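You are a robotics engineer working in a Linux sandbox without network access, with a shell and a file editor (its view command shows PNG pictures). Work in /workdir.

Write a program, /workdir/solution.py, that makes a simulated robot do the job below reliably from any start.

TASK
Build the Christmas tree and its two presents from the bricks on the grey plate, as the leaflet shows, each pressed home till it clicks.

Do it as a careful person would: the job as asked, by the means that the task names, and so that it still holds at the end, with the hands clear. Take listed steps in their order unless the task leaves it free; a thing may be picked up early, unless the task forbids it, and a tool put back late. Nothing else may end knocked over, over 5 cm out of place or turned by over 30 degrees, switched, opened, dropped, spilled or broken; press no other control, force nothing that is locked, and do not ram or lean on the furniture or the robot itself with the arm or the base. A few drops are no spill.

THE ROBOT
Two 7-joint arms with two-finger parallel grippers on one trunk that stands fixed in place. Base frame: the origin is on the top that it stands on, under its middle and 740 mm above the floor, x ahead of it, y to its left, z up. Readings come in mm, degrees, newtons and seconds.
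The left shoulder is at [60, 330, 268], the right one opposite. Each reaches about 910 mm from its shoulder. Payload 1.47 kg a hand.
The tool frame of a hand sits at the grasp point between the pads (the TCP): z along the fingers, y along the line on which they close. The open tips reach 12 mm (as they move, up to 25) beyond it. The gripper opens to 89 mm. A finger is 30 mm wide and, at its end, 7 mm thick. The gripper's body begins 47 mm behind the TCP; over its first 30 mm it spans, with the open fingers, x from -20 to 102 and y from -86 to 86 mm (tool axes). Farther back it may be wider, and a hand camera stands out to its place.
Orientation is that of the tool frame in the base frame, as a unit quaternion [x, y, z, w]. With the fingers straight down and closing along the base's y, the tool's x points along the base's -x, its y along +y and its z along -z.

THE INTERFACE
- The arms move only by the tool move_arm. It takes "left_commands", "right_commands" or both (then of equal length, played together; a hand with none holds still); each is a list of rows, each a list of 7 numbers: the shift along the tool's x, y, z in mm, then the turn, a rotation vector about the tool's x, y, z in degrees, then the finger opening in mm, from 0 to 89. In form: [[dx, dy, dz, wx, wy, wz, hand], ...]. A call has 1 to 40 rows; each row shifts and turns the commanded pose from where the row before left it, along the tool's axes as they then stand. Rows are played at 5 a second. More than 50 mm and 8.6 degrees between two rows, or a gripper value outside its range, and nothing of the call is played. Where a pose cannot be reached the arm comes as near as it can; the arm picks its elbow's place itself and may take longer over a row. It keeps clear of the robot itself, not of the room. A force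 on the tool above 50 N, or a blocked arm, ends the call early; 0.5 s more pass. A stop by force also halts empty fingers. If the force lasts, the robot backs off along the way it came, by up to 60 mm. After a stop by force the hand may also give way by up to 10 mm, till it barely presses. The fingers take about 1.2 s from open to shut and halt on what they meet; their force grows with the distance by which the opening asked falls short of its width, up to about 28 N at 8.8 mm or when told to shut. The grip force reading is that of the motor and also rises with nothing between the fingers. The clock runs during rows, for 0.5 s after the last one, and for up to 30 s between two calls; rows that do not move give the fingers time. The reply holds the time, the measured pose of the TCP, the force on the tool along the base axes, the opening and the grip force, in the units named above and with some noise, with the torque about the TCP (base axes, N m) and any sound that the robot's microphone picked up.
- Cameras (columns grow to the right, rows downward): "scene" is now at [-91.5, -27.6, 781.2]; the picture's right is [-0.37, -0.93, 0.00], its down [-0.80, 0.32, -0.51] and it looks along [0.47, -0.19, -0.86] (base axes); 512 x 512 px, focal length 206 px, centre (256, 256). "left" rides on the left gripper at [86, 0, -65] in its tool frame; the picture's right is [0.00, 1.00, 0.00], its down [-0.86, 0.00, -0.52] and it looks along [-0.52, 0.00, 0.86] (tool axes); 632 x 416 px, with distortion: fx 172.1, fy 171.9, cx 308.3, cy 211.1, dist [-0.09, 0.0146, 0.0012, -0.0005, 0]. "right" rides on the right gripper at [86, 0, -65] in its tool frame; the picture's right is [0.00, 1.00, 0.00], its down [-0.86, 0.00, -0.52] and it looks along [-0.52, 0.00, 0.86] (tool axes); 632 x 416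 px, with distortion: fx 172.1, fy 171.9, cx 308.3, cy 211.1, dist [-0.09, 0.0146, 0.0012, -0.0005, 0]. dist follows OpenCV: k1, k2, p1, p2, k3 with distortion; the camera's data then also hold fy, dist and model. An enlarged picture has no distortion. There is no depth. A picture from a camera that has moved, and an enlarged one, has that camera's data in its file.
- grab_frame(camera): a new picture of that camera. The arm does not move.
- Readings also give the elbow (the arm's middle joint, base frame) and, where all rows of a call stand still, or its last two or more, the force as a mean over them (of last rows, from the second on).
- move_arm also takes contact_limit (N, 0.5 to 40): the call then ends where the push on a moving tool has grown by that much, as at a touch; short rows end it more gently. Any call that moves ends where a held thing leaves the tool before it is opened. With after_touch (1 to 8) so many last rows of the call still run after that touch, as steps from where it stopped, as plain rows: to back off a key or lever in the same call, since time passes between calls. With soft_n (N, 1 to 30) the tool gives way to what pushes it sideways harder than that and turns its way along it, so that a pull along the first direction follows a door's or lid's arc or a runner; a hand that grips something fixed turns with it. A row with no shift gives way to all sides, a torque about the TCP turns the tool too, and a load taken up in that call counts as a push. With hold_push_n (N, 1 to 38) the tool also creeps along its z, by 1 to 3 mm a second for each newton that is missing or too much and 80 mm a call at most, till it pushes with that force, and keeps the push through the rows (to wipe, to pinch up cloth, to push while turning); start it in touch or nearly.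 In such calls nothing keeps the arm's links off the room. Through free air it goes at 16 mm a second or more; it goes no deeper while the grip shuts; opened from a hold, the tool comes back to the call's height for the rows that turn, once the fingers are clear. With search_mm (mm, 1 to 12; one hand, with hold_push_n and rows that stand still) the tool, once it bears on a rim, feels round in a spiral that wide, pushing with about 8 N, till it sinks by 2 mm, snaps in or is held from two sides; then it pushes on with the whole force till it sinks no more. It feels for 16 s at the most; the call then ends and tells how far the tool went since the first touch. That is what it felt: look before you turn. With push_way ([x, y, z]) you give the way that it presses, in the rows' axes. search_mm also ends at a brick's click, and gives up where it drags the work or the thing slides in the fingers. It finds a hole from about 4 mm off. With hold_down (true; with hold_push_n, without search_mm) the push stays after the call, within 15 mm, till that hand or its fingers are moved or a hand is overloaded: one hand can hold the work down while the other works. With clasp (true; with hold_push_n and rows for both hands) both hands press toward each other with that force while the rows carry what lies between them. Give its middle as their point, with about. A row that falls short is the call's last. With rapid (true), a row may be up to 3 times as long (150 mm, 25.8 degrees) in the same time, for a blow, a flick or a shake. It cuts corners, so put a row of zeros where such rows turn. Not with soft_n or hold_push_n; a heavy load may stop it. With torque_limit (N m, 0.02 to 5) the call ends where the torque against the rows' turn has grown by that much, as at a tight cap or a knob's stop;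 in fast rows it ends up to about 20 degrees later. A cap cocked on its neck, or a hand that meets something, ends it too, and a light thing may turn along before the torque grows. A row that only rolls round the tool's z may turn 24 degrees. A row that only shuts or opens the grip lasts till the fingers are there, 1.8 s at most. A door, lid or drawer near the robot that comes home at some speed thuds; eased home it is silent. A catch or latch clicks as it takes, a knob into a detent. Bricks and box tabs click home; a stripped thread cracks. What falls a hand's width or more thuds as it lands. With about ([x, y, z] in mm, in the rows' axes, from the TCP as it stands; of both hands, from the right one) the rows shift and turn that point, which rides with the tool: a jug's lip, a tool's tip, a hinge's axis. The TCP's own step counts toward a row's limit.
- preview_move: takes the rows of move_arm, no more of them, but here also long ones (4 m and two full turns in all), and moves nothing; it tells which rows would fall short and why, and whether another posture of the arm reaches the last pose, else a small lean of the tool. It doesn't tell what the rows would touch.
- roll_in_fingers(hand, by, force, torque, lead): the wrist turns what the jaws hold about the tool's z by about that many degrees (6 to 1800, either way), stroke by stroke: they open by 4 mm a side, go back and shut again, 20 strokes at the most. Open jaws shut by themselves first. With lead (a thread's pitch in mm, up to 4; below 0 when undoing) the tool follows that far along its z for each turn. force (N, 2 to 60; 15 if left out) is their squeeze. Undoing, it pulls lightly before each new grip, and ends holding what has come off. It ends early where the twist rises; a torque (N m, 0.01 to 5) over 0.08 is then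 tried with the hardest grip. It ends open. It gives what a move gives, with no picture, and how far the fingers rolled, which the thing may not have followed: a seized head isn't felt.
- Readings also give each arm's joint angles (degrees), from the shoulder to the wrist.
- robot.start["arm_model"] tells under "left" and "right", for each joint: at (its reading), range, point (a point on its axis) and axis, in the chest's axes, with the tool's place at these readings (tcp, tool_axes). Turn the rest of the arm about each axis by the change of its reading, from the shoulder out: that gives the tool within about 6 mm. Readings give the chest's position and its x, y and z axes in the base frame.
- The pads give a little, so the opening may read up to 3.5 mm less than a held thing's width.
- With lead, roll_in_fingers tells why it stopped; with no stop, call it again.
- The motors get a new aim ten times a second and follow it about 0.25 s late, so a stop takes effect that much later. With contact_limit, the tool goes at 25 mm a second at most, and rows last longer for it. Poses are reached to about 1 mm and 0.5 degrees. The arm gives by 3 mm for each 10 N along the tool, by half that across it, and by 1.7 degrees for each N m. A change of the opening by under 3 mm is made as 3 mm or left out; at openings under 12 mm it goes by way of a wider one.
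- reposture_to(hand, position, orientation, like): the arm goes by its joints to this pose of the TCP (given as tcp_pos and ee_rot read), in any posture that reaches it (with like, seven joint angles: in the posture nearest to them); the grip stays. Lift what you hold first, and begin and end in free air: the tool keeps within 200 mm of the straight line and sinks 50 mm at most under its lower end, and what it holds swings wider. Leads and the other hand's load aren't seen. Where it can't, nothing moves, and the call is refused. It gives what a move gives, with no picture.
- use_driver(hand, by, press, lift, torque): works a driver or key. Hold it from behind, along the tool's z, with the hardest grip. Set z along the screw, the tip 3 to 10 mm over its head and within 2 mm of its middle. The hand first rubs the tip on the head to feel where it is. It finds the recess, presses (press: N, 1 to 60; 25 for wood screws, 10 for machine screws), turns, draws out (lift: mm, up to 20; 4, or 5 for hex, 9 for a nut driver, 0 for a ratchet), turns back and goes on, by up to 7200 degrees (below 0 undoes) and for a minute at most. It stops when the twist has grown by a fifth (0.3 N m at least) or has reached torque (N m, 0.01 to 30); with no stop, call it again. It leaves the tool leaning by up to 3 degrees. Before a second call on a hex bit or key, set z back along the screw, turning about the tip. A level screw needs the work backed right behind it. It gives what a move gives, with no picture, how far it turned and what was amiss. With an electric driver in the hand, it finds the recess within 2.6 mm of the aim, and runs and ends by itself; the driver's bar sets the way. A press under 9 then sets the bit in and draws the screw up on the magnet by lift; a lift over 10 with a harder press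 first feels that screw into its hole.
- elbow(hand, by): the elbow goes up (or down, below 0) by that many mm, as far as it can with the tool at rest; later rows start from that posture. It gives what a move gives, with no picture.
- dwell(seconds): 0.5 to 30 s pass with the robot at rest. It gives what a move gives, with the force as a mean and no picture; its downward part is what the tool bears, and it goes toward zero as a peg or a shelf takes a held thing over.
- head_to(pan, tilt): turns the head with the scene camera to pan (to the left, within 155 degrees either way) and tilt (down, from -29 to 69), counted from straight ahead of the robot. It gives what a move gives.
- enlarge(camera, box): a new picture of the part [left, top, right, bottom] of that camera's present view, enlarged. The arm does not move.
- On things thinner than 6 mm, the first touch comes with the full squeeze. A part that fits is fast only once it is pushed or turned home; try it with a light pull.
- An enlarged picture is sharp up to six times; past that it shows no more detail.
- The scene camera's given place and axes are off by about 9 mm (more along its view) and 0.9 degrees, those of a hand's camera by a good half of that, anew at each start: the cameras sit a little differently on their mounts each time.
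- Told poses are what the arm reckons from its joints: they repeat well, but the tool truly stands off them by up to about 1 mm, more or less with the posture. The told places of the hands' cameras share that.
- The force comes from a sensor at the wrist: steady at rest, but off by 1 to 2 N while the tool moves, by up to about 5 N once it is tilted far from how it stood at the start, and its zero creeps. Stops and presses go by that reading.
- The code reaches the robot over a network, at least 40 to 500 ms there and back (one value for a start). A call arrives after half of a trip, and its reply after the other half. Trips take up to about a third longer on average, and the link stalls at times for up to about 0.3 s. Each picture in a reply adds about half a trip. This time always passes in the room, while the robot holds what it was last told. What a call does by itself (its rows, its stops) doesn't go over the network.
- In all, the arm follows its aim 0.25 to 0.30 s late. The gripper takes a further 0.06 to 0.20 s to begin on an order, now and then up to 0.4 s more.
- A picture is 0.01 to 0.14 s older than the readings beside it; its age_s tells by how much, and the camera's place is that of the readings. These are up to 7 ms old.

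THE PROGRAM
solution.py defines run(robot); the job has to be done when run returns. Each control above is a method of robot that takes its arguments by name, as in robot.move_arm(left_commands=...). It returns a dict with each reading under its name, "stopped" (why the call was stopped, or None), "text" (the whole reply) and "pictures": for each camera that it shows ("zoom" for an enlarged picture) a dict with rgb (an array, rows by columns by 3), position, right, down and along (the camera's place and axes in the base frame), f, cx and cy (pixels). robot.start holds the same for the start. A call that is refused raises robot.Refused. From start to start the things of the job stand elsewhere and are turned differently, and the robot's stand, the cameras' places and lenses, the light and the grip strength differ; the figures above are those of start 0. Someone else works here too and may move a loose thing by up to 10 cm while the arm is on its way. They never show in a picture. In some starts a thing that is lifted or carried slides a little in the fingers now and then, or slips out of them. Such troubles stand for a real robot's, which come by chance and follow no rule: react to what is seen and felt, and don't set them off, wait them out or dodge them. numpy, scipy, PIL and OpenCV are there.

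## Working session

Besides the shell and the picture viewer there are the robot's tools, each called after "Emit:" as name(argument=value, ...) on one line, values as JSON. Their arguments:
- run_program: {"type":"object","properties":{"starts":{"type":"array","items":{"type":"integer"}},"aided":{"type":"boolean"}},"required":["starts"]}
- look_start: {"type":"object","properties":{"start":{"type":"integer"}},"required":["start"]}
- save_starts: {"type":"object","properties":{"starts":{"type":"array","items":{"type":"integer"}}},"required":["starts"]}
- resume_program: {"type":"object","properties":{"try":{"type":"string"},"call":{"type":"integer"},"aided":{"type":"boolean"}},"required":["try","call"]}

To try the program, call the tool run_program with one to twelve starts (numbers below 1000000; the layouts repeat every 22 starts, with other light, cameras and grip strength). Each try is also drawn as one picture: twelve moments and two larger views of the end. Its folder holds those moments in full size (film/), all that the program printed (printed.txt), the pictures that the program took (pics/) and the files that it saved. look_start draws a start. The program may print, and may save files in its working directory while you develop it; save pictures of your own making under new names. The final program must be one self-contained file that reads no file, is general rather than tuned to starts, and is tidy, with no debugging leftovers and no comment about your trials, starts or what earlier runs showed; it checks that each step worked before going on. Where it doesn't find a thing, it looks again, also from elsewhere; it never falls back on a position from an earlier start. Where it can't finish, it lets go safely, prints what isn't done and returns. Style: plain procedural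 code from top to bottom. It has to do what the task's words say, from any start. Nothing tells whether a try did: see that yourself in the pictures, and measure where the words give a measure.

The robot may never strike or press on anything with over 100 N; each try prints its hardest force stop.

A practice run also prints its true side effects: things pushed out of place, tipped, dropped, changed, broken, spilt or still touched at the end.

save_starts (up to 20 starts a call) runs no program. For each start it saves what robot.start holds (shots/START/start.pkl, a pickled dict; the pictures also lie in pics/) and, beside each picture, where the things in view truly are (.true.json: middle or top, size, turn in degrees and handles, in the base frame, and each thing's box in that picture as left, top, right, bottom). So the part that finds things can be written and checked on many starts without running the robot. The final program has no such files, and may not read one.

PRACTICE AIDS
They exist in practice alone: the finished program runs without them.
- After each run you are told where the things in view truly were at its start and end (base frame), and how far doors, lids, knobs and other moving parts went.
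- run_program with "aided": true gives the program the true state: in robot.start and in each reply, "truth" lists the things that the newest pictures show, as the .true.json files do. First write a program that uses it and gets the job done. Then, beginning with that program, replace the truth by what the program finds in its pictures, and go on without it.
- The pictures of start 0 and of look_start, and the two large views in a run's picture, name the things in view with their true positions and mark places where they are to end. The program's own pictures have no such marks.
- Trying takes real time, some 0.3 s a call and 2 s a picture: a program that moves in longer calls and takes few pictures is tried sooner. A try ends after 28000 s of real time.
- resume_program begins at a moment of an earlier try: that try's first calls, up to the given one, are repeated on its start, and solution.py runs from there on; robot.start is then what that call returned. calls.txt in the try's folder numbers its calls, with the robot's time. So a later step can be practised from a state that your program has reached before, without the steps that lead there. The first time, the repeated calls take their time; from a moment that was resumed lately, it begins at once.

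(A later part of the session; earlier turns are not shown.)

```bash
cd /workdir && wc -l src/*.py && cat src/00_head.py src/10_geom.py src/20_arm.py src/30_move.py
```

```text
   58 src/00_head.py
  184 src/10_geom.py
  195 src/20_arm.py
   78 src/30_move.py
  151 src/40_see.py
   63 src/42_search.py
  134 src/50_bricks.py
  138 src/55_survey.py
  168 src/60_plan.py
  262 src/70_act.py
   99 src/80_run.py
 1530 total
"""Build the brick Christmas tree and its two presents on the grey plate.

Lengths are in mm and angles in degrees. A pose is a 4 x 4 matrix. A brick's frame sits in the middle
of its underside, with z toward the studs and x along its length (down the slope of a sloped brick).
"""
import itertools
from collections import Counter
from types import SimpleNamespace

import cv2
import numpy as np
from scipy.optimize import least_squares
from scipy.sparse.csgraph import dijkstra
from scipy.spatial import ConvexHull
from scipy.spatial.transform import Rotation

# ---------------------------------------------------------------- the job

PITCH, HEIGHT, PLATE_HEIGHT, SLOPE_LIP = 16.0, 19.2, 6.4, 7.2
STUD, STUD_RADIUS, HOLE_RADIUS = 4.35, 4.6, 2.92
INSET = 0.28  # a brick's rounded edges show this far inside its grid
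BOARD, RIM = (330.0, 142.5, 10.0), 6.0  # half its length and width, and its height

# Studs along x and y, and the turn after which the part looks the same again.
KINDS = {"plate": (8, 6, 180), "2x6": (6, 2, 180), "2x4": (4, 2, 180),
         "2x2": (2, 2, 90), "round": (2, 2, 90), "slope": (2, 2, 360)}

# The leaflet's steps in their order: colour, kind, x, y on the plate, layer, turn.
STEPS = [("red", "2x4", 0, 16, 0, 0),
         ("green", "2x6", 0, 16, 1, 0),
         ("orange", "2x2", 0, 16, 2, 0),
         ("green", "slope", 32, 16, 2, 0),
         ("green", "slope", -32, 16, 2, 180),
         ("green", "2x4", 0, 16, 3, 0),
         ("green", "slope", 16, 16, 4, 0),
         ("green", "slope", -16, 16, 4, 180),
         ("green", "2x2", 0, 16, 5, 0),
         ("yellow", "round", 0, 16, 6, 0),
         ("red", "2x2", 48, -32, 0, 0),
         ("blue", "2x2", -48, -32, 0, 0)]

# Each colour's range of hue, saturation and brightness.
COLOURS = {"red": (-20, 11, 0.42, 1, 0.1, 2), "orange": (11, 29.5, 0.74, 1, 0.15, 2),
           "yellow": (29.5, 60, 0.76, 1, 0.15, 2), "green": (80, 165, 0.27, 1, 0.08, 2),
           "blue": (205, 250, 0.4, 1, 0.12, 2), "grey": (0, 360, 0, 0.19, 0.25, 2),
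           "card": (0, 360, 0, 0.3, 0.25, 2), "mat": (0, 360, 0, 0.45, 0, 0.55), "glare": (0, 360, 0, 1, 0.93, 2)}
BRICK_COLOURS = ("red", "orange", "yellow", "green", "blue")

HANDS = ("left", "right")

# What the program knows: the last readings, the cameras' corrections and where things are.
world = SimpleNamespace()


class Trouble(Exception):
    """A step did not work out as planned."""


# ---------------------------------------------------------------- poses and shapes

def shift(x=0.0, y=0.0, z=0.0):
    T = np.eye(4)
    T[:3, 3] = x, y, z
    return T


def turn(x=0.0, y=0.0, z=0.0):
    """The pose that turns about this rotation vector."""
    T = np.eye(4)
    T[:3, :3] = Rotation.from_rotvec([x, y, z], degrees=True).as_matrix()
    return T


def inverse(T):
    return np.linalg.inv(T)


def apply(T, points):
    return np.asarray(points, float) @ T[:3, :3].T + T[:3, 3]


def twist(T):
    """A pose as six numbers: its shift and its rotation vector."""
    return np.r_[T[:3, 3], Rotation.from_matrix(T[:3, :3]).as_rotvec(degrees=True)]


def untwist(v):
    return shift(*v[:3]) @ turn(*v[3:])


def heading(T):
    return np.degrees(np.arctan2(T[1, 0] - T[0, 1], T[0, 0] + T[1, 1]))


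def tilt(T):
    return np.degrees(np.arccos(np.clip(T[2, 2], -1, 1)))


def levelled(T, z):
    """The level pose at this height that has T's place and heading."""
    return shift(T[0, 3], T[1, 3], z) @ turn(z=heading(T))


def apart(A, B):
    """The level distance between two poses."""
    return np.linalg.norm(A[:2, 3] - B[:2, 3])


FINGERS_DOWN = turn(x=180)
UP = np.array([0.0, 0.0, 1.0])
NOTHING = np.zeros((0, 10, 4))


def box(x0, x1, y0, y1, z0, z1):
    return np.array(list(itertools.product((x0, x1), (y0, y1), (z0, z1))), float)


def circle(radius, z, count):
    a = (np.arange(count) + 0.5) * 2 * np.pi / count
    return np.c_[radius * np.cos(a), radius * np.sin(a), np.full(count, z)]


def solid(corners, grow=0.0):
    """A convex body as a stack of one: ten planes, each negative on the inside. Spare ones lie far off."""
    planes = np.unique(np.round(ConvexHull(corners).equations, 5) + 0.0, axis=0) - [0, 0, 0, grow]
    return np.r_[planes, np.tile([0, 0, 0, -1000], (10, 1))][None, :10]


def column(x, y, radius, z0, z1):
    return solid(np.r_[circle(radius, z0, 8), circle(radius, z1, 8)] + [x, y, 0])


def moved(T, solids):
    return solids @ inverse(T)


def depth_outside(points, solids):
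    """How far each point lies outside the nearest solid, at the least."""
    planes = solids.reshape(-1, 4)
    outside = (points @ planes[:, :3].T + planes[:, 3]).reshape(*points.shape[:-1], len(solids), 10)
    depth = outside.max(-1)
    near = np.nonzero((depth > 0) & (depth < 70))  # off an edge or a corner, the planes add up
    beyond = np.maximum(outside[near], 0)
    way = np.einsum("np,npi->ni", beyond, solids[near[-1], :, :3])
    depth[near] = np.maximum(depth[near], (beyond ** 2).sum(1) / np.linalg.norm(way, axis=1))
    return depth.min(-1)


def outline(corners):
    return list(zip(corners, np.roll(corners, -1, 0)))


def make_shape(lines, loops, solids, spacing=2):
    """A thing as points on its edges, the edges' directions there, and solids that hide them."""
    points = list(loops)
    ways = [np.roll(loop, -1, 0) - np.roll(loop, 1, 0) for loop in loops]
    for p, q in lines:
        count = max(2, round(np.linalg.norm(q - p) / spacing))
        points.append(p + (q - p) * np.linspace(0, 1, count + 2)[1:-1, None])
        ways.append(np.tile(q - p, (count, 1)))
    ways = np.concatenate(ways)
    return SimpleNamespace(points=np.concatenate(points), ways=ways / np.linalg.norm(ways, axis=1)[:, None],
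                           solids=np.concatenate(solids))


def part_shape(kind):
    """The shape of a brick or of the plate, with its outermost corners and the block that it fills."""
    nx, ny, _ = KINDS[kind]
    a, b = nx * PITCH / 2 - INSET, ny * PITCH / 2 - INSET
    top = PLATE_HEIGHT if kind == "plate" else HEIGHT
    studs = [np.array([(i - (nx - 1) / 2) * PITCH, (j - (ny - 1) / 2) * PITCH, 0])
             for i in range(1 if kind == "slope" else nx) for j in range(ny)]
    loops = [circle(radius, top + STUD, count) + stud
             for stud in studs for radius, count in ((HOLE_RADIUS, 12), (STUD_RADIUS, 8))]
    if kind == "round":
        corners = np.r_[circle(a, 0, 24), circle(a, top, 24)]
        body, lines = column(0, 0, a, 0, top), []
        loops += [circle(a, 0, 48), circle(a, top, 48)]
    else:
        profile = [(-a, 0), (a, 0), (a, top), (-a, top)]
        if kind == "slope":
            profile[2:3] = [(a, SLOPE_LIP), (0, top)]
        near, far = (np.array([(x, y, z) for x, z in profile]) for y in (-b, b))
        corners = np.r_[near, far]
        body, lines = solid(corners), [*zip(near, far), *outline(near), *outline(far)]
    if kind == "plate":  # its foot is lost in its own shadow
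        lines = [(p, q) for p, q in lines if p[2] and q[2]]
    shape = make_shape(lines, loops, [body] + [column(x, y, STUD_RADIUS, top - 2, top + STUD) for x, y, _ in studs])
    corners = np.concatenate([corners] + [circle(STUD_RADIUS, top + STUD, 6) + stud for stud in studs])
    shape.corners = corners[ConvexHull(corners).vertices]
    shape.half, shape.block = np.array([a, b]), solid(box(-a, a, -b, b, 0, top + STUD))
    return shape


def rectangle(a, b, z):
    return np.array([(-a, -b, z), (a, -b, z), (a, b, z), (-a, b, z)], float)


SHAPES = {kind: part_shape(kind) for kind in KINDS}

# The ways in which each kind can lie, upright first, with the turn after which that looks the same again.
LIES = {kind: [(np.eye(4), KINDS[kind][2]), (turn(x=180), KINDS[kind][2]), (turn(x=90), 360)] for kind in KINDS}
LIES["2x4"].append((turn(y=90), 360))
LIES["2x6"].append((turn(y=90), 360))
LIES["round"].append((turn(x=90) @ turn(z=45), 360))
LIES["slope"] += [(turn(x=-90), 360), (turn(y=-90), 360), (turn(y=142), 360)]

# The board is seen by the dark mat inside its rim.
BOARD_SOLID = solid(box(-BOARD[0], BOARD[0], -BOARD[1], BOARD[1], 0, BOARD[2]))
SHAPES["board"] = make_shape(outline(rectangle(BOARD[0] - RIM, BOARD[1] - RIM, BOARD[2])), [], [BOARD_SOLID], 10)

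# The leaflet is a leaning card, with a foot and a stand behind it. Its y points away from the reader.
CARD = np.array([(-210, -96, 3), (210, -96, 3), (210, 59, 266), (-210, 59, 266)], float)
FOOT = rectangle(210, 96, 2)
STAND = np.array([(x, y, z) for x in (-150, 150) for y, z in ((-90, 0), (96, 0), (50, 245))], float)
LEAFLET_PARTS = [np.r_[CARD, CARD + [0, 3, -1.5]], np.r_[FOOT, FOOT - [0, 0, 2]], STAND]
SHAPES["leaflet"] = make_shape(outline(CARD) + outline(FOOT)[1:], [], [solid(part) for part in LEAFLET_PARTS], 10)


def seat(step):
    """Where a step's brick belongs, in the plate's frame."""
    _, _, x, y, layer, angle = step
    return shift(x, y, PLATE_HEIGHT + layer * HEIGHT) @ turn(z=angle)


def build_parts():
    """The plate and what is built on it, as kinds and poses in the plate's frame."""
    return [("plate", np.eye(4))] + [(step[1], seat(step)) for step in world.built]


def build_shape(ceiling=np.inf):
    """The plate and what is built on it as one shape, without covered studs and without edges above the ceiling."""
    parts = [(SHAPES[kind], T) for kind, T in build_parts()]
    points = np.concatenate([apply(T, shape.points) for shape, T in parts])
    ways = np.concatenate([shape.ways @ T[:3, :3].T for shape, T in parts])
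    bare = depth_outside(points, np.concatenate([moved(T, shape.solids[:1]) for shape, T in parts])) > -1
    bare &= points[:, 2] < ceiling
    return SimpleNamespace(points=points[bare], ways=ways[bare],
                           solids=np.concatenate([moved(T, shape.solids) for shape, T in parts]),
                           corners=np.concatenate([apply(T, shape.corners) for shape, T in parts]))


# ---------------------------------------------------------------- the arms' kinematics and room

SHOULDERS = {"left": np.array([60.0, 330, 268]), "right": np.array([60.0, -330, 268])}
MIRROR = {"left": -1, "right": 1}
LINKS = np.array([(0, 0, 0), (0, 0, 293), (52.5, 0, 0), (-77.5, 0, 342.5), (0, 0, 0), (-76, 0, 97), (0, 0, 149.8)])
LOWEST = np.array([-120, -90, -100, 12, -170, -88, -168.0])
HIGHEST = np.array([120, 100, 100, 173, 170, 140, 168.0])

TABLE = solid(box(-2000, 2000, -2000, 2000, -500, 0))
HEAD_POLE = column(-45, 0, 75, 0, 900)
ARM_BASES = np.concatenate([column(x, y, 78, 0, 335) for x, y, _ in SHOULDERS.values()])
LEAFLET_ROOM = np.concatenate([solid(part, 10) for part in LEAFLET_PARTS])
PARKED = np.array([35, -35, 0, 80, 0, 110, 0.0])

# Spheres that cover the right arm: the link, the middle in that link's frame, the radius.
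ARM_SPHERES = np.array([(1, 0, 80, 0, 56), (1, 0, 85, 60, 54), (1, 0, 70, 120, 58), (1, 0, 10, 165, 58),
                        (2, 15, 0, -58, 60), (3, 0, 0, 0, 62), (3, 0, -70, 0, 60), (3, -35, -75, 55, 56),
                        (3, -70, -45, 110, 58), (3, -77, 0, 160, 52), (4, 0, 0, -130, 48), (4, 0, -35, -80, 48),
                        (4, 0, -60, -40, 48), (4, 0, -55, 0, 52), (5, 0, 5, 0, 52), (5, -60, 0, 10, 56),
                        (5, -76, 0, 65, 46)], float)


def other(hand):
    return HANDS[hand == "left"]


def forward(hand, joints):
    """For each row of joint angles: the tool's pose, and the joints' places and axes and the links' axes."""
    q = np.radians(np.atleast_2d(joints))
    R = np.tile(np.eye(3), (len(q), 1, 1))
    p = np.tile(SHOULDERS[hand], (len(q), 1))
    places, axes, frames = [], [], []
    for i, link in enumerate(LINKS):
        axis = np.array([0, 1, 0]) if i % 2 else np.array([0, 0, MIRROR[hand]])
        places.append(p)
        axes.append(R @ axis)
        R = R @ Rotation.from_rotvec(q[:, i, None] * axis).as_matrix()
        frames.append(R)
        p = p + R @ link
    T = np.tile(np.eye(4), (len(q), 1, 1))
    T[:, :3, :3], T[:, :3, 3] = R * [-1, -1, 1], p
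    return T, np.stack(places, 1), np.stack(axes, 1), np.stack(frames, 1)


def solve_joints(hand, goals, joints, stiff):
    """Joint angles near the given ones for each goal pose, and whether they reach it. One joint is kept stiff."""
    q = np.array(np.atleast_2d(joints), float)
    ease = np.where(np.arange(7) == stiff, 0.3 if stiff else 0.02, 1)
    for _ in range(30):
        T, places, axes, _ = forward(hand, q)
        miss = np.c_[(goals[..., :3, 3] - T[:, :3, 3]) / 300,
                     Rotation.from_matrix(goals[..., :3, :3] @ T[:, :3, :3].transpose(0, 2, 1)).as_rotvec()]
        size = np.linalg.norm(miss, axis=1)
        if size.max() < 1e-4:
            break
        miss /= np.maximum(1, size / 0.4)[:, None]
        free = ease * np.where((q <= LOWEST) | (q >= HIGHEST), 0.1, 1)
        J = np.concatenate([np.cross(axes, T[:, None, :3, 3] - places) / 300, axes], 2) * free[..., None]
        step = J @ np.linalg.solve(J.transpose(0, 2, 1) @ J + 5e-4 * np.eye(6), miss[..., None])
        q = np.clip(q + np.degrees(free * step[..., 0]), LOWEST, HIGHEST)
    return q, size < 2e-3


def postures(hand, goals, swivel=0):
    """An elbow-up posture for each goal pose, and whether it reaches it. With swivel, the elbow leans inward."""
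    goals = np.asarray(goals).reshape(-1, 4, 4)
    wrist = goals[:, :3, 3] - 247 * goals[:, :3, 2] - SHOULDERS[hand]
    q = np.tile([0, 10, 0, 115, 0, 55, 0.0], (len(goals), 1))
    q[:, 0] = MIRROR[hand] * np.degrees(np.arctan2(wrist[:, 1], wrist[:, 0]))
    roll = inverse(forward(hand, q)[0]) @ goals
    q[:, 6] = MIRROR[hand] * np.degrees(np.arctan2(roll[:, 1, 0] - roll[:, 0, 1], roll[:, 0, 0] + roll[:, 1, 1]))
    q += np.multiply(swivel, [1, 0, -1, 0, 0, 0, 0])
    return solve_joints(hand, goals, np.clip(q, LOWEST, HIGHEST), stiff=0 if swivel else 2)


def tip_reach(gap):
    """How far the finger tips stand beyond the tool point at this opening."""
    return np.sqrt(55 ** 2 - (gap / 2 - 9.5) ** 2) - 30


def hand_spheres(gap):
    """Spheres (x, y, z, radius) that cover the fingers, the gripper's body and its camera."""
    y, z = gap / 2, tip_reach(gap)
    finger = [(x, y + dy, z - dz, 0) for x in (-16, -8, 0, 8, 16) for dy in (0, 7) for dz in (0, 14)]
    finger += [(x, y + 7, z, 0) for x in (-12, -4, 4, 12)]
    finger += [(x, y + 14, z - 10, 0) for x in (-7, 7)] + [(x, y + 4, z - 30, 4) for x in (-12, 12)]
    finger += [(0, y + 12, z - 46, 13), (0, y + 26, z - 60, 11), (0, y * 0.7 + 44, z - 72, 12),
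               (0, 32, -70, 27), (0, 22, -105, 34), (0, 12, -148, 44)]
    body = [(0, 0, -70, 27), (94, 0, -80, 20), (65, 0, -105, 10), (-45, 0, -103, 24)]
    return np.r_[finger, np.multiply(finger, [1, -1, 1, 1]), body]


def arm_spheres(hand, joints):
    _, places, _, frames = forward(hand, joints)
    link = ARM_SPHERES[:, 0].astype(int)
    middles = ARM_SPHERES[:, 1:4] * [1, MIRROR[hand], 1]
    return places[:, link] + np.einsum("nsij,sj->nsi", frames[:, link], middles), ARM_SPHERES[:, 4]


def obstacles(without=None):
    """Everything that a hand has to keep clear of, as solids."""
    solids = [TABLE, HEAD_POLE, ARM_BASES, moved(world.leaflet, LEAFLET_ROOM), moved(world.board, BOARD_SOLID)]
    solids += [moved(world.plate @ T, SHAPES[kind].block) for kind, T in build_parts()]
    solids += [moved(brick.pose, SHAPES[brick.kind].block) for brick in world.loose if brick is not without]
    return np.concatenate(solids)


def hand_room(tools, spheres, solids):
    """The free room around the hand at each of these poses of the tool."""
    tools = np.asarray(tools).reshape(-1, 4, 4)
    middles = spheres[:, :3] @ tools[:, :3, :3].transpose(0, 2, 1) + tools[:, None, :3, 3]
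    return (depth_outside(middles, solids) - spheres[:, 3]).min(1)


def arm_room(hand, joints, other_joints):
    """The free room between the arm's links and the leaflet, the table's things and the other arm."""
    middles, radii = arm_spheres(hand, joints)
    solids = [moved(shift(z=40), TABLE), HEAD_POLE, moved(world.leaflet, SHAPES["leaflet"].solids)]
    solids += [moved(world.plate @ T, SHAPES[kind].block) for kind, T in build_parts()]
    room = depth_outside(middles, np.concatenate(solids)) - radii
    room[:, :2] += 8  # the shoulder only turns on the spot and needs less margin
    theirs, their_radii = arm_spheres(other(hand), other_joints)
    theirs = np.r_[theirs[0], apply(forward(other(hand), other_joints)[0][0], [(0, 0, -110), (30, 0, -40)])]
    between = np.linalg.norm(middles[:, :, None] - theirs, axis=3) - radii[:, None] - np.r_[their_radii, 70, 90]
    return np.minimum(room.min(1), between.min((1, 2)) - 25)


def reachable(hand, tools, spheres, margin, without=None):
    """A posture for each pose of the tool, and whether the arm can take it with this much room round the hand."""
    tools = np.reshape(tools, (-1, 4, 4))
    joints, fine = np.zeros((len(tools), 7)), np.zeros(len(tools), bool)
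    unsolved = hand_room(tools, spheres, obstacles(without)) > margin
    for swivel in (0, 20, 40, -20):
        if unsolved.any():
            q, reached = postures(hand, tools[unsolved], swivel)
            reached &= np.minimum(q - LOWEST, HIGHEST - q).min(1) > 3
            clear = arm_room(hand, q, PARKED) > 10
            joints[unsolved], fine[unsolved] = q, reached & clear
            unsolved[unsolved] = reached & ~clear
    return joints, fine


def carried_spheres(hand):
    """The hand's spheres as it is now, with those of the brick that it holds."""
    spheres = hand_spheres(world.state[hand + "_finger_gap"])
    held = world.held[hand]
    if held:
        a, b = SHAPES[held.kind].half
        points = [(x, y, 0) for x in np.linspace(-a, a, 7) for y in (-b, 0, b)]
        spheres = np.r_[spheres, np.c_[apply(held.grip, points), np.zeros(len(points))]]
    return spheres


def stopovers(hand, start, goal):
    """Postures that a path may pass through: above its two ends, and high over the table."""
    ends = np.repeat([start, goal], 8, axis=0)
    tools = forward(hand, ends)[0]
    outward = (tools[:, :3, 3] - SHOULDERS[hand]) * [1, 1, 0]
    out, up = np.tile([(0, 30), (0, 70), (0, 120), (0, 200), (50, 50), (100, 120), (-50, 50), (-100, 120)], (2, 1)).T
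    tools[:, :3, 3] += out[:, None] * outward / np.linalg.norm(outward, axis=1)[:, None] + up[:, None] * UP
    high = [(base, shoulder, 0, elbow, 0, 180 - shoulder - elbow, (start[6] + goal[6]) / 2)
            for base in range(-35, 80, 18) for shoulder, elbow in ((-25, 95), (-20, 125), (0, 95), (20, 60), (20, 90))]
    return np.r_[solve_joints(hand, tools, ends, stiff=0)[0], high]


def plan_path(hand, goal):
    """Postures to pass through on the way to this one: the shortest chain of legs that leaves enough room."""
    def room_at(joints):
        return np.minimum(hand_room(forward(hand, joints)[0], spheres, solids),
                          arm_room(hand, joints, joint_angles(other(hand))) - 5)

    spheres, solids = carried_spheres(hand), obstacles()
    stops = stopovers(hand, joint_angles(hand), goal)
    stops = np.r_[[joint_angles(hand), goal], stops[room_at(stops) > 8]]
    cost = 30 + np.abs((stops[:, None] - stops) * [1, 1, 1, 1, 0.5, 0.5, 0.3]).sum(2)
    checked = set()
    while True:
        total, following = dijkstra(cost, indices=1, return_predecessors=True)
        if total[0] > 1e5:
            raise Trouble("there is no clear way for the arm")
        path = [0]
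        while path[-1] != 1:
            path.append(following[path[-1]])
        legs = {(min(leg), max(leg)) for leg in zip(path, path[1:])} - checked
        if not legs:
            return stops[path[1:]]
        for a, b in legs:
            room = room_at(np.linspace(stops[a], stops[b], int(np.abs(stops[a] - stops[b]).max() / 2.5) + 5))
            gain = np.linspace(-2, 40, len(room))
            wanted = np.minimum(np.minimum(room[0] + gain, room[-1] + gain[::-1]), 15)
            blocked = room.min() < min(3, room[0] - 2, room[-1] - 2)
            cost[a, b] = cost[b, a] = cost[a, b] + 40 * max(0, (wanted - room).max()) + 1e6 * blocked
        checked |= legs


# ---------------------------------------------------------------- moving

def tool_pose(hand):
    T = shift(*world.state[hand + "_tcp_pos"])
    T[:3, :3] = Rotation.from_quat(world.state[hand + "_ee_rot"]).as_matrix()
    return T


def joint_angles(hand):
    return np.array(world.state[hand + "_joint angles"], float)


def play(hand, rows, **options):
    """Play rows of shifts and turns at the hand's present opening. Returns why they were stopped, if they were."""
    commands = [[float(v) for v in row] + [float(world.gap[hand])] for row in rows]
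    world.state = world.robot.move_arm(**{hand + "_commands": commands}, **options)
    for row in rows:
        world.aim[hand] = world.aim[hand] @ untwist(row)
    if world.state["stopped"] or np.abs(twist(inverse(world.aim[hand]) @ tool_pose(hand))).max() > 3:
        world.aim[hand] = tool_pose(hand)
    return world.state["stopped"]


def rows_between(start, goal, step=25):
    """Rows that take the tool along a straight line."""
    way = twist(inverse(start) @ goal)
    count = int(max(np.linalg.norm(way[:3]) / step, np.linalg.norm(way[3:]) / 6)) + 1
    return [np.r_[turn(*(-way[3:] * i / count))[:3, :3] @ way[:3], way[3:]] / count for i in range(count)]


def move_straight(hand, goal, step=25, **options):
    return play(hand, rows_between(world.aim[hand], goal, step), **options)


def set_gap(hand, gap):
    if gap != world.gap[hand]:
        world.gap[hand] = gap
        play(hand, [np.zeros(6)])


def aim_at(hand, T, joints):
    """Send the arm to a pose by its joints."""
    world.state = world.robot.reposture_to(hand=hand, position=T[:3, 3].tolist(), like=joints.tolist(),
                                           orientation=Rotation.from_matrix(T[:3, :3]).as_quat().tolist())
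    world.aim[hand] = tool_pose(hand) if world.state["stopped"] else T


def relax(hand):
    """Take any load off the arm by aiming it at where it is."""
    aim_at(hand, tool_pose(hand), joint_angles(hand))


def swing(hand, goal):
    """Go to a posture by the joints, in legs so short that the tool stays near a straight line."""
    start = joint_angles(hand)
    way = forward(hand, np.linspace(start, goal, 9))[0]
    places = way[:, :3, 3]
    stray = np.linalg.norm(places - np.linspace(places[0], places[-1], 9), axis=1).max()
    if stray > 110 or places[:, 2].min() < min(places[0, 2], places[-1, 2]) - 25:
        swing(hand, (start + goal) / 2)
        swing(hand, goal)
        return
    aim_at(hand, way[-1], goal)
    if world.state["stopped"] or np.linalg.norm(tool_pose(hand)[:3, 3] - places[-1]) > 8:
        raise Trouble(f"the arm did not arrive: {world.state['stopped']}")


def travel(hand, goal):
    """Take the arm to a posture along a clear path."""
    for stop in plan_path(hand, goal):
        swing(hand, stop)


def park(hand):
    if np.abs(joint_angles(hand) - PARKED).max() > 15:
        travel(hand, PARKED)
```

```bash
cd /workdir && cat src/40_see.py src/42_search.py src/50_bricks.py
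```

```text
# ---------------------------------------------------------------- pictures and edge fits

def told_pose(picture):
    T = shift(*picture["position"])
    T[:3, :3] = Rotation.from_matrix(np.c_[picture["right"], picture["down"], picture["along"]]).as_matrix()
    return T


def hand_solids(gap):
    """The fingers and the gripper's body as they hide things from the hand's camera."""
    y, z = gap / 2, tip_reach(gap)
    pad = box(-15.3, 15.3, y - 0.9, y + 2, z - 42, z + 0.5)
    finger = np.r_[box(-17, 17, y + 0.5, y + 8, z - 42, z + 0.5), box(-9, 9, y + 0.5, y + 16, z - 42, z - 8)]
    link = np.r_[box(-13, 13, y, y + 26, z - 45, z - 35), box(-13, 13, 10, 85, -62, -60)]
    parts = [part * [1, side, 1] for part in (pad, finger, link) for side in (1, -1)]
    return np.concatenate([solid(part) for part in parts + [box(-38, 38, -56, 56, -150, -44)]])


def make_view(picture, camera):
    """A picture with its camera's corrected pose, its colour gradients and what the hand hides in it."""
    smooth = cv2.GaussianBlur(picture["rgb"].astype(np.float32), (0, 0), 0.9)
    gx, gy = (cv2.Sobel(smooth, cv2.CV_32F, dx, 1 - dx, scale=1 / 8) for dx in (1, 0))
    level = (cv2.GaussianBlur(smooth.max(2), (0, 0), 3) + 40) / 170
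    tensor = np.dstack([(gx * gx).sum(2), (gx * gy).sum(2), (gy * gy).sum(2)]) / level[..., None] ** 2
    tool, told, hiding = None, told_pose(picture), NOTHING
    if camera in HANDS:
        tool = tool_pose(camera)
        told, hiding = tool @ world.mount[camera], moved(tool, hand_solids(world.state[camera + "_finger_gap"]))
    return SimpleNamespace(smooth=smooth, tensor=tensor, f=picture["f"], tool=tool, hiding=hiding,
                           centre=np.array([picture["cx"], picture["cy"]]) - 0.5, size=np.array(smooth.shape[1::-1]),
                           told=told, pose=told @ world.correction[camera])


def look(hand, points):
    """An enlarged view from a hand's camera that takes in these points."""
    lens = world.lenses[hand]
    size = np.array(lens["rgb"].shape[1::-1])
    p = apply(inverse(tool_pose(hand) @ world.mount[hand] @ world.correction[hand]), points)
    p = np.c_[np.clip(p[:, :2] / np.maximum(p[:, 2:], 10), -2.5, 2.5), np.ones(len(p))]
    matrix = np.array([[lens["f"], 0, lens["cx"]], [0, lens["fy"], lens["cy"]], [0, 0, 1]])
    pixels = cv2.projectPoints(p, np.zeros(3), np.zeros(3), matrix, np.array(lens["dist"]))[0][:, 0]
    low, high = np.clip([pixels.min(0), pixels.max(0)], 0, size)
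    half = size * np.clip(((high - low) / size).max(), 1 / 6, 1) / 2
    centre = np.clip((low + high) / 2, half, size - half)
    reply = world.robot.enlarge(camera=hand, box=[round(v) for v in (*(centre - half), *(centre + half))])
    return make_view(reply["pictures"]["zoom"], hand)


def around(place, radius, height=25):
    """Points that mark out the room around a place."""
    return np.r_[circle(radius, -height / 2, 8), circle(radius, height / 2, 8)] + place


def project(view, points):
    p = apply(inverse(view.pose), points)
    return view.f * p[..., :2] / np.maximum(p[..., 2:], 1) + view.centre


def on_level(view, pixels, z):
    """The points at this height that these pixels show."""
    rays = np.insert((np.asarray(pixels) - view.centre) / view.f, 2, 1, axis=-1) @ view.pose[:3, :3].T
    return view.pose[:3, 3] + rays * (z - view.pose[2, 3]) / np.minimum(rays[..., 2:], -1e-3)


def pixels_per_mm(view, T):
    return view.f / max((inverse(view.pose) @ T)[2, 3], 30)


def in_picture(view, pixels, margin=3):
    return ((pixels > margin) & (pixels < view.size - 1 - margin)).all(-1)


def hidden(points, eye, solids):
    """Which points the solids hide from the eye."""
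    planes = solids.reshape(-1, 4).astype(np.float32)
    here = (points.astype(np.float32) @ planes[:, :3].T + planes[:, 3] + 0.2).reshape(len(points), len(solids), 10)
    there = (planes[:, :3] @ eye + planes[:, 3] + 0.2).astype(np.float32).reshape(-1, 10)
    crossing = here / (here - there + 1e-6)
    enter = np.where(here > 0, np.where(there < 0, crossing, 2), 0).max(2)
    leave = np.where((here <= 0) & (there > 0), crossing, 1).min(2)
    return (enter < leave).any(1)


def seen_edges(view, shape, T, others=NOTHING, most=1200):
    """The shape's edge points and directions that the camera can see with the shape at this pose."""
    pick = np.linspace(0, len(shape.points) - 1, min(most, len(shape.points))).astype(int)
    pick = pick[in_picture(view, project(view, apply(T, shape.points[pick])))]
    solids = np.r_[shape.solids, view.hiding @ T, others @ T]
    pick = pick[~hidden(shape.points[pick], apply(inverse(T), view.pose[:3, 3]), solids)]
    return shape.points[pick], shape.ways[pick]


def edge_normals(view, T, points, ways):
    pixels = project(view, apply(T, points))
    along = project(view, apply(T, points + 0.1 * ways)) - pixels
    return pixels, along[:, ::-1] * [1, -1] / (np.linalg.norm(along, axis=1)[:, None] + 1e-9)


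def edge_strength(tensor, nx, ny):
    """How strongly the colour changes across a line with this normal, less the change along it."""
    across = tensor[..., 0] * nx ** 2 + 2 * tensor[..., 1] * nx * ny + tensor[..., 2] * ny ** 2
    return np.sqrt(np.maximum(across - 3 * (tensor[..., 0] + tensor[..., 2] - across), 0))


def nearest_edges(view, pixels, normals, reach):
    """For each pixel: how far along its normal the likeliest edge lies, and how clear that is (0 to 1)."""
    steps = np.arange(-int(reach) - 2, int(reach) + 3)
    samples = (pixels[:, None] + normals[:, None] * steps[:, None]).astype(np.float32)
    tensor = cv2.remap(view.tensor, samples[..., 0], samples[..., 1], cv2.INTER_LINEAR)
    strength = edge_strength(tensor, normals[:, :1], normals[:, 1:])
    before, here, after = strength[:, :-2], strength[:, 1:-1], strength[:, 2:]
    offset = steps[1:-1] + 0.5 * (after - before) / np.maximum(2 * here - before - after, 1e-3)
    clear = here ** 2 / (here ** 2 + 3.0 ** 2) * ((here >= before) & (here > after))
    best = np.argmax(clear * here ** 0.3 * np.exp(-np.minimum((offset / reach) ** 2, 30)), axis=1)
    rows = np.arange(len(best))
    return np.clip(offset[rows, best], -reach - 2, reach + 2), clear[rows, best]


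def fit_edges(view, shape, T, freedom, reach, others=NOTHING):
    """Move a shape from this pose until its edges lie on the picture's. Returns the pose and the match.

    freedom tells how far it may be off along and about its own axes; reach, how far to look for edges.
    """
    start, scale = T, pixels_per_mm(view, T)
    stiffness = np.diag(1 / np.square(freedom))
    for round_, radius in enumerate(np.geomspace(max(reach * scale, 2), 1.5, 10)):
        if round_ % 4 == 0:
            points, ways = seen_edges(view, shape, T, others)
            if len(points) < 20:
                return T, 0.0
        pixels, normals = edge_normals(view, T, points, ways)
        offset, clear = nearest_edges(view, pixels, normals, radius)
        in_camera = inverse(view.pose) @ T
        p = apply(in_camera, points)
        pull = np.c_[normals, -(normals * p[:, :2]).sum(1) / p[:, 2]] * view.f / p[:, 2:] @ in_camera[:3, :3]
        J = np.c_[pull, np.radians(np.cross(points, pull))]
        drift, step = twist(inverse(start) @ T), np.zeros(6)
        for _ in range(3):
            weight = clear / (1 + ((offset - J @ step) / (0.5 * radius)) ** 2) / radius ** 2
            step = np.linalg.solve(J.T * weight @ J + stiffness, J.T @ (weight * offset) - stiffness @ drift)
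        T = T @ untwist(step)
    return T, edge_match(view, T, points, ways)


def edge_match(view, T, points, ways):
    """The share of these edge points that lie on an edge of the picture."""
    tolerance = max(1.2, 0.3 * pixels_per_mm(view, T))
    offset, clear = nearest_edges(view, *edge_normals(view, T, points, ways), tolerance)
    return float(np.mean(clear * np.exp(-0.5 * (offset / tolerance) ** 2)))


# ---------------------------------------------------------------- searching a picture

def colour_mask(view, colour):
    first, last, palest, fullest, darkest, brightest = COLOURS[colour]
    hue, saturation, value = cv2.split(cv2.cvtColor(view.smooth / 255, cv2.COLOR_RGB2HSV))
    return (((hue - first) % 360 <= last - first) & (palest <= saturation) & (saturation <= fullest)
            & (darkest <= value) & (value <= brightest)).astype(np.uint8)


def disc(radius):
    return cv2.getStructuringElement(cv2.MORPH_ELLIPSE, (2 * max(1, round(radius)) + 1,) * 2)


def silhouette(view, corners):
    """The pixels that a convex thing with these corners covers."""
    mask = np.zeros(view.size[::-1], np.uint8)
    cv2.fillConvexPoly(mask, cv2.convexHull(np.clip(project(view, corners), -9999, 9999).astype(np.int32)), 1)
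    return mask


def evidence(view, spread):
    """For eight directions: how clearly an edge of that direction passes within spread pixels of each pixel."""
    maps = []
    for angle in np.arange(8) * np.pi / 8:
        strength = edge_strength(view.tensor, float(np.cos(angle)), float(np.sin(angle))) ** 2
        maps.append(cv2.GaussianBlur(cv2.dilate(strength / (strength + 5.0 ** 2), disc(spread)), (0, 0), spread / 2))
    return np.stack(maps)


def search(view, shape, poses, offsets, maps, mask):
    """For each pose, the offset at which the shape best matches the edges and the mask. Best first."""
    def lookup(points):
        pixels = project(view, apply(T, points) + offsets[:, None])
        x, y = np.clip(pixels + 0.5, 0, view.size - 1).astype(int).transpose(2, 0, 1)
        return y, x

    found = []
    for T in poses:
        points, ways = seen_edges(view, shape, T, most=150)
        if len(points) < 20:
            continue
        normals = edge_normals(view, T, points, ways)[1]
        sector = np.round(np.arctan2(normals[:, 1], normals[:, 0]) * 8 / np.pi).astype(int) % 8
        inner = 0.8 * points[::3] + 0.2 * points.mean(0)
        scores = maps[(sector, *lookup(points))].mean(1) + 0.5 * mask[lookup(inner)].mean(1)
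        found.append((scores.max(), shift(*offsets[scores.argmax()]) @ T))
    return sorted(found, key=lambda item: -item[0])


def grid(half_x, half_y, step):
    x, y = (np.arange(-(half // step), half // step + 1) * step for half in (half_x, half_y))
    return np.array(list(itertools.product(x, y, [0])), float)


def best_fit(view, shape, found, freedom, reach, others=NOTHING):
    """The best of the edge fits from the search's first few poses."""
    if not found:
        return None, 0.0
    fits = [fit_edges(view, shape, T, freedom, reach, others) for _, T in found[:5]]
    fits.append(fit_edges(view, shape, max(fits, key=lambda fit: fit[1])[0], freedom, reach, others))
    return max(fits, key=lambda fit: fit[1])


# ---------------------------------------------------------------- finding the bricks

def middle(T):
    """The middle of a brick at this pose."""
    return apply(T, [0, 0, HEIGHT / 2])


def inside_board(points):
    """How far points lie inside the board's ends and its sides."""
    return BOARD[:2] - np.abs(apply(inverse(world.board), points)[..., :2])


def known_parts():
    return [(kind, world.plate @ T) for kind, T in build_parts()] + [(b.kind, b.pose) for b in world.loose]


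def bodies(parts):
    return np.concatenate([NOTHING] + [moved(T, SHAPES[kind].solids[:1]) for kind, T in parts])


def loose_bodies():
    return bodies((brick.kind, brick.pose) for brick in world.loose)


def blobs(view, colour):
    """Patches of this colour near the board that no known brick explains, as masks and places. Largest first."""
    scale = pixels_per_mm(view, shift(*on_level(view, view.size / 2, 20)))
    explained = silhouette(view, apply(world.leaflet, CARD))
    for kind, T in known_parts():
        if kind != "plate" and colour != "grey":
            explained |= silhouette(view, apply(T, SHAPES[kind].corners))
    mask = colour_mask(view, colour) > cv2.dilate(explained, disc(2 * scale))
    mask = cv2.morphologyEx(mask.astype(np.uint8), cv2.MORPH_OPEN, disc(0.7 * scale))
    mask = cv2.morphologyEx(mask, cv2.MORPH_CLOSE, disc(3 * scale))
    found = []
    for contour in cv2.findContours(mask, cv2.RETR_EXTERNAL, cv2.CHAIN_APPROX_SIMPLE)[0]:
        corners = on_level(view, cv2.convexHull(contour)[:, 0], 20)
        place = (corners.min(0) + corners.max(0)) / 2
        area = cv2.contourArea(corners[:, :2].astype(np.float32))
        if 250 < area < 30000 and inside_board(place).min() > -250:
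            found.append(SimpleNamespace(mask=silhouette(view, corners), place=place, area=area, colour=colour,
                                         whole=in_picture(view, contour[:, 0]).all()))
    return sorted(found, key=lambda blob: -blob.area)


def supports(view, place, askew):
    """What a brick that is seen at this place may lie on: a height, and how it leans there."""
    inside = inside_board(place)
    levels = [BOARD[2]] * int(inside.min() > -15) + [0] * int(inside.min() < 0)
    for kind, T in known_parts():
        top = apply(T, SHAPES[kind].corners)[:, 2].max()
        over = apply(inverse(T), on_level(view, project(view, place), top + 12))
        if (np.abs(over[:2]) < SHAPES[kind].half + 6).all():
            levels.append(top)
    if askew:
        return [(levels[0], turn(*axis)) for axis in circle(22, 0, 6)]
    options = [(level, np.eye(4)) for level in levels]
    for axis in np.flatnonzero((inside < 18) & (inside.min() > -60)):
        outward = world.board[:3, axis] * np.sign(apply(inverse(world.board), place)[axis])
        options += [(0, turn(*np.cross(angle * UP, outward))) for angle in (12, 22, 33)]
    return options


def set_down(kind, T, level):
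    """The pose T, moved up or down until the part's lowest corner is at this level."""
    return shift(z=level - apply(T, SHAPES[kind].corners)[:, 2].min()) @ T


def identify(view, blob, lies, askew):
    """The brick that best explains a blob, with its match. lies is the slice of LIES to try."""
    scale = pixels_per_mm(view, shift(*blob.place))
    maps, mask = evidence(view, 1.6 * scale), blob.mask | colour_mask(view, "glare")
    near = cv2.distanceTransform(1 - blob.mask, cv2.DIST_L2, 3) < (14 if blob.area < 1500 else 1) * scale
    best = SimpleNamespace(match=0, worth=0)
    for kind in sorted({kind for colour, kind, *_ in STEPS[len(world.built):] if colour == blob.colour}):
        shape, found = SHAPES[kind], []
        if shape.half.prod() > max(0.7 * blob.area, 300):
            continue
        for level, lean in supports(view, blob.place, askew):
            place, offsets = on_level(view, project(view, blob.place), level + 12), grid(70, 70, 2.4)
            x, y = np.clip(project(view, place + offsets), 0, view.size - 1).astype(int).T
            poses = [set_down(kind, shift(*place) @ lean @ turn(z=angle) @ lie @ shift(z=-HEIGHT / 2), level)
                     for lie, symmetry in LIES[kind][lies]
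                     for angle in np.arange(0, symmetry, 5 if shape.half[0] > 20 else 7.5)]
            found += search(view, shape, poses, offsets[near[y, x]], maps, mask)
        found.sort(key=lambda item: -item[0])
        T, match = best_fit(view, shape, found, (4, 4, 3, 4, 4, 6), 2.5, bodies(known_parts()))
        if match:
            covered = silhouette(view, apply(T, shape.corners))
            worth = match + 0.3 * covered[blob.mask > 0].mean() + 0.3 * mask[covered > 0].mean()
            if worth > best.worth:
                best = SimpleNamespace(colour=blob.colour, kind=kind, pose=T, match=match, worth=worth)
    return best


def belongs(brick, step):
    return (brick.colour, brick.kind) == step[:2]


def missing_bricks():
    """The colours and kinds that are still needed but whose places are not known."""
    return Counter(step[:2] for step in STEPS[len(world.built):]) - Counter((b.colour, b.kind) for b in world.loose)


def in_full_view(view, brick):
    corners = apply(brick.pose, SHAPES[brick.kind].corners)
    others = bodies(part for part in known_parts() if part[1] is not brick.pose)
    return (in_picture(view, project(view, corners), 8).all()
            and hidden(corners, view.pose[:3, 3], np.r_[view.hiding, others]).mean() < 0.25)


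def update_bricks(view):
    """Follow the loose bricks that this view should show in full, or forget them, and note any new ones."""
    for brick in [brick for brick in world.loose if in_full_view(view, brick)]:
        world.loose = [other for other in world.loose if other is not brick]
        brick.pose, match = fit_edges(view, SHAPES[brick.kind], brick.pose, (4, 4, 2, 4, 4, 4), 3, bodies(known_parts()))
        if match > 0.76:
            world.loose.append(brick)
    for colour in BRICK_COLOURS:
        tried = []
        while any(colour == missing for missing, _ in missing_bricks()) or not tried:
            blob = next((blob for blob in blobs(view, colour) if blob.whole
                         and all(np.linalg.norm(blob.place - place) > 5 for place in tried)), None)
            if blob is None:
                break
            tried.append(blob.place)
            brick = identify(view, blob, slice(1), False)
            for lies, askew in ((slice(1, None), False), (slice(None), True)):
                if brick.match < 0.72:
                    brick = max(brick, identify(view, blob, lies, askew), key=lambda b: b.worth)
            if brick.match > 0.55:
                world.loose.append(brick)
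```

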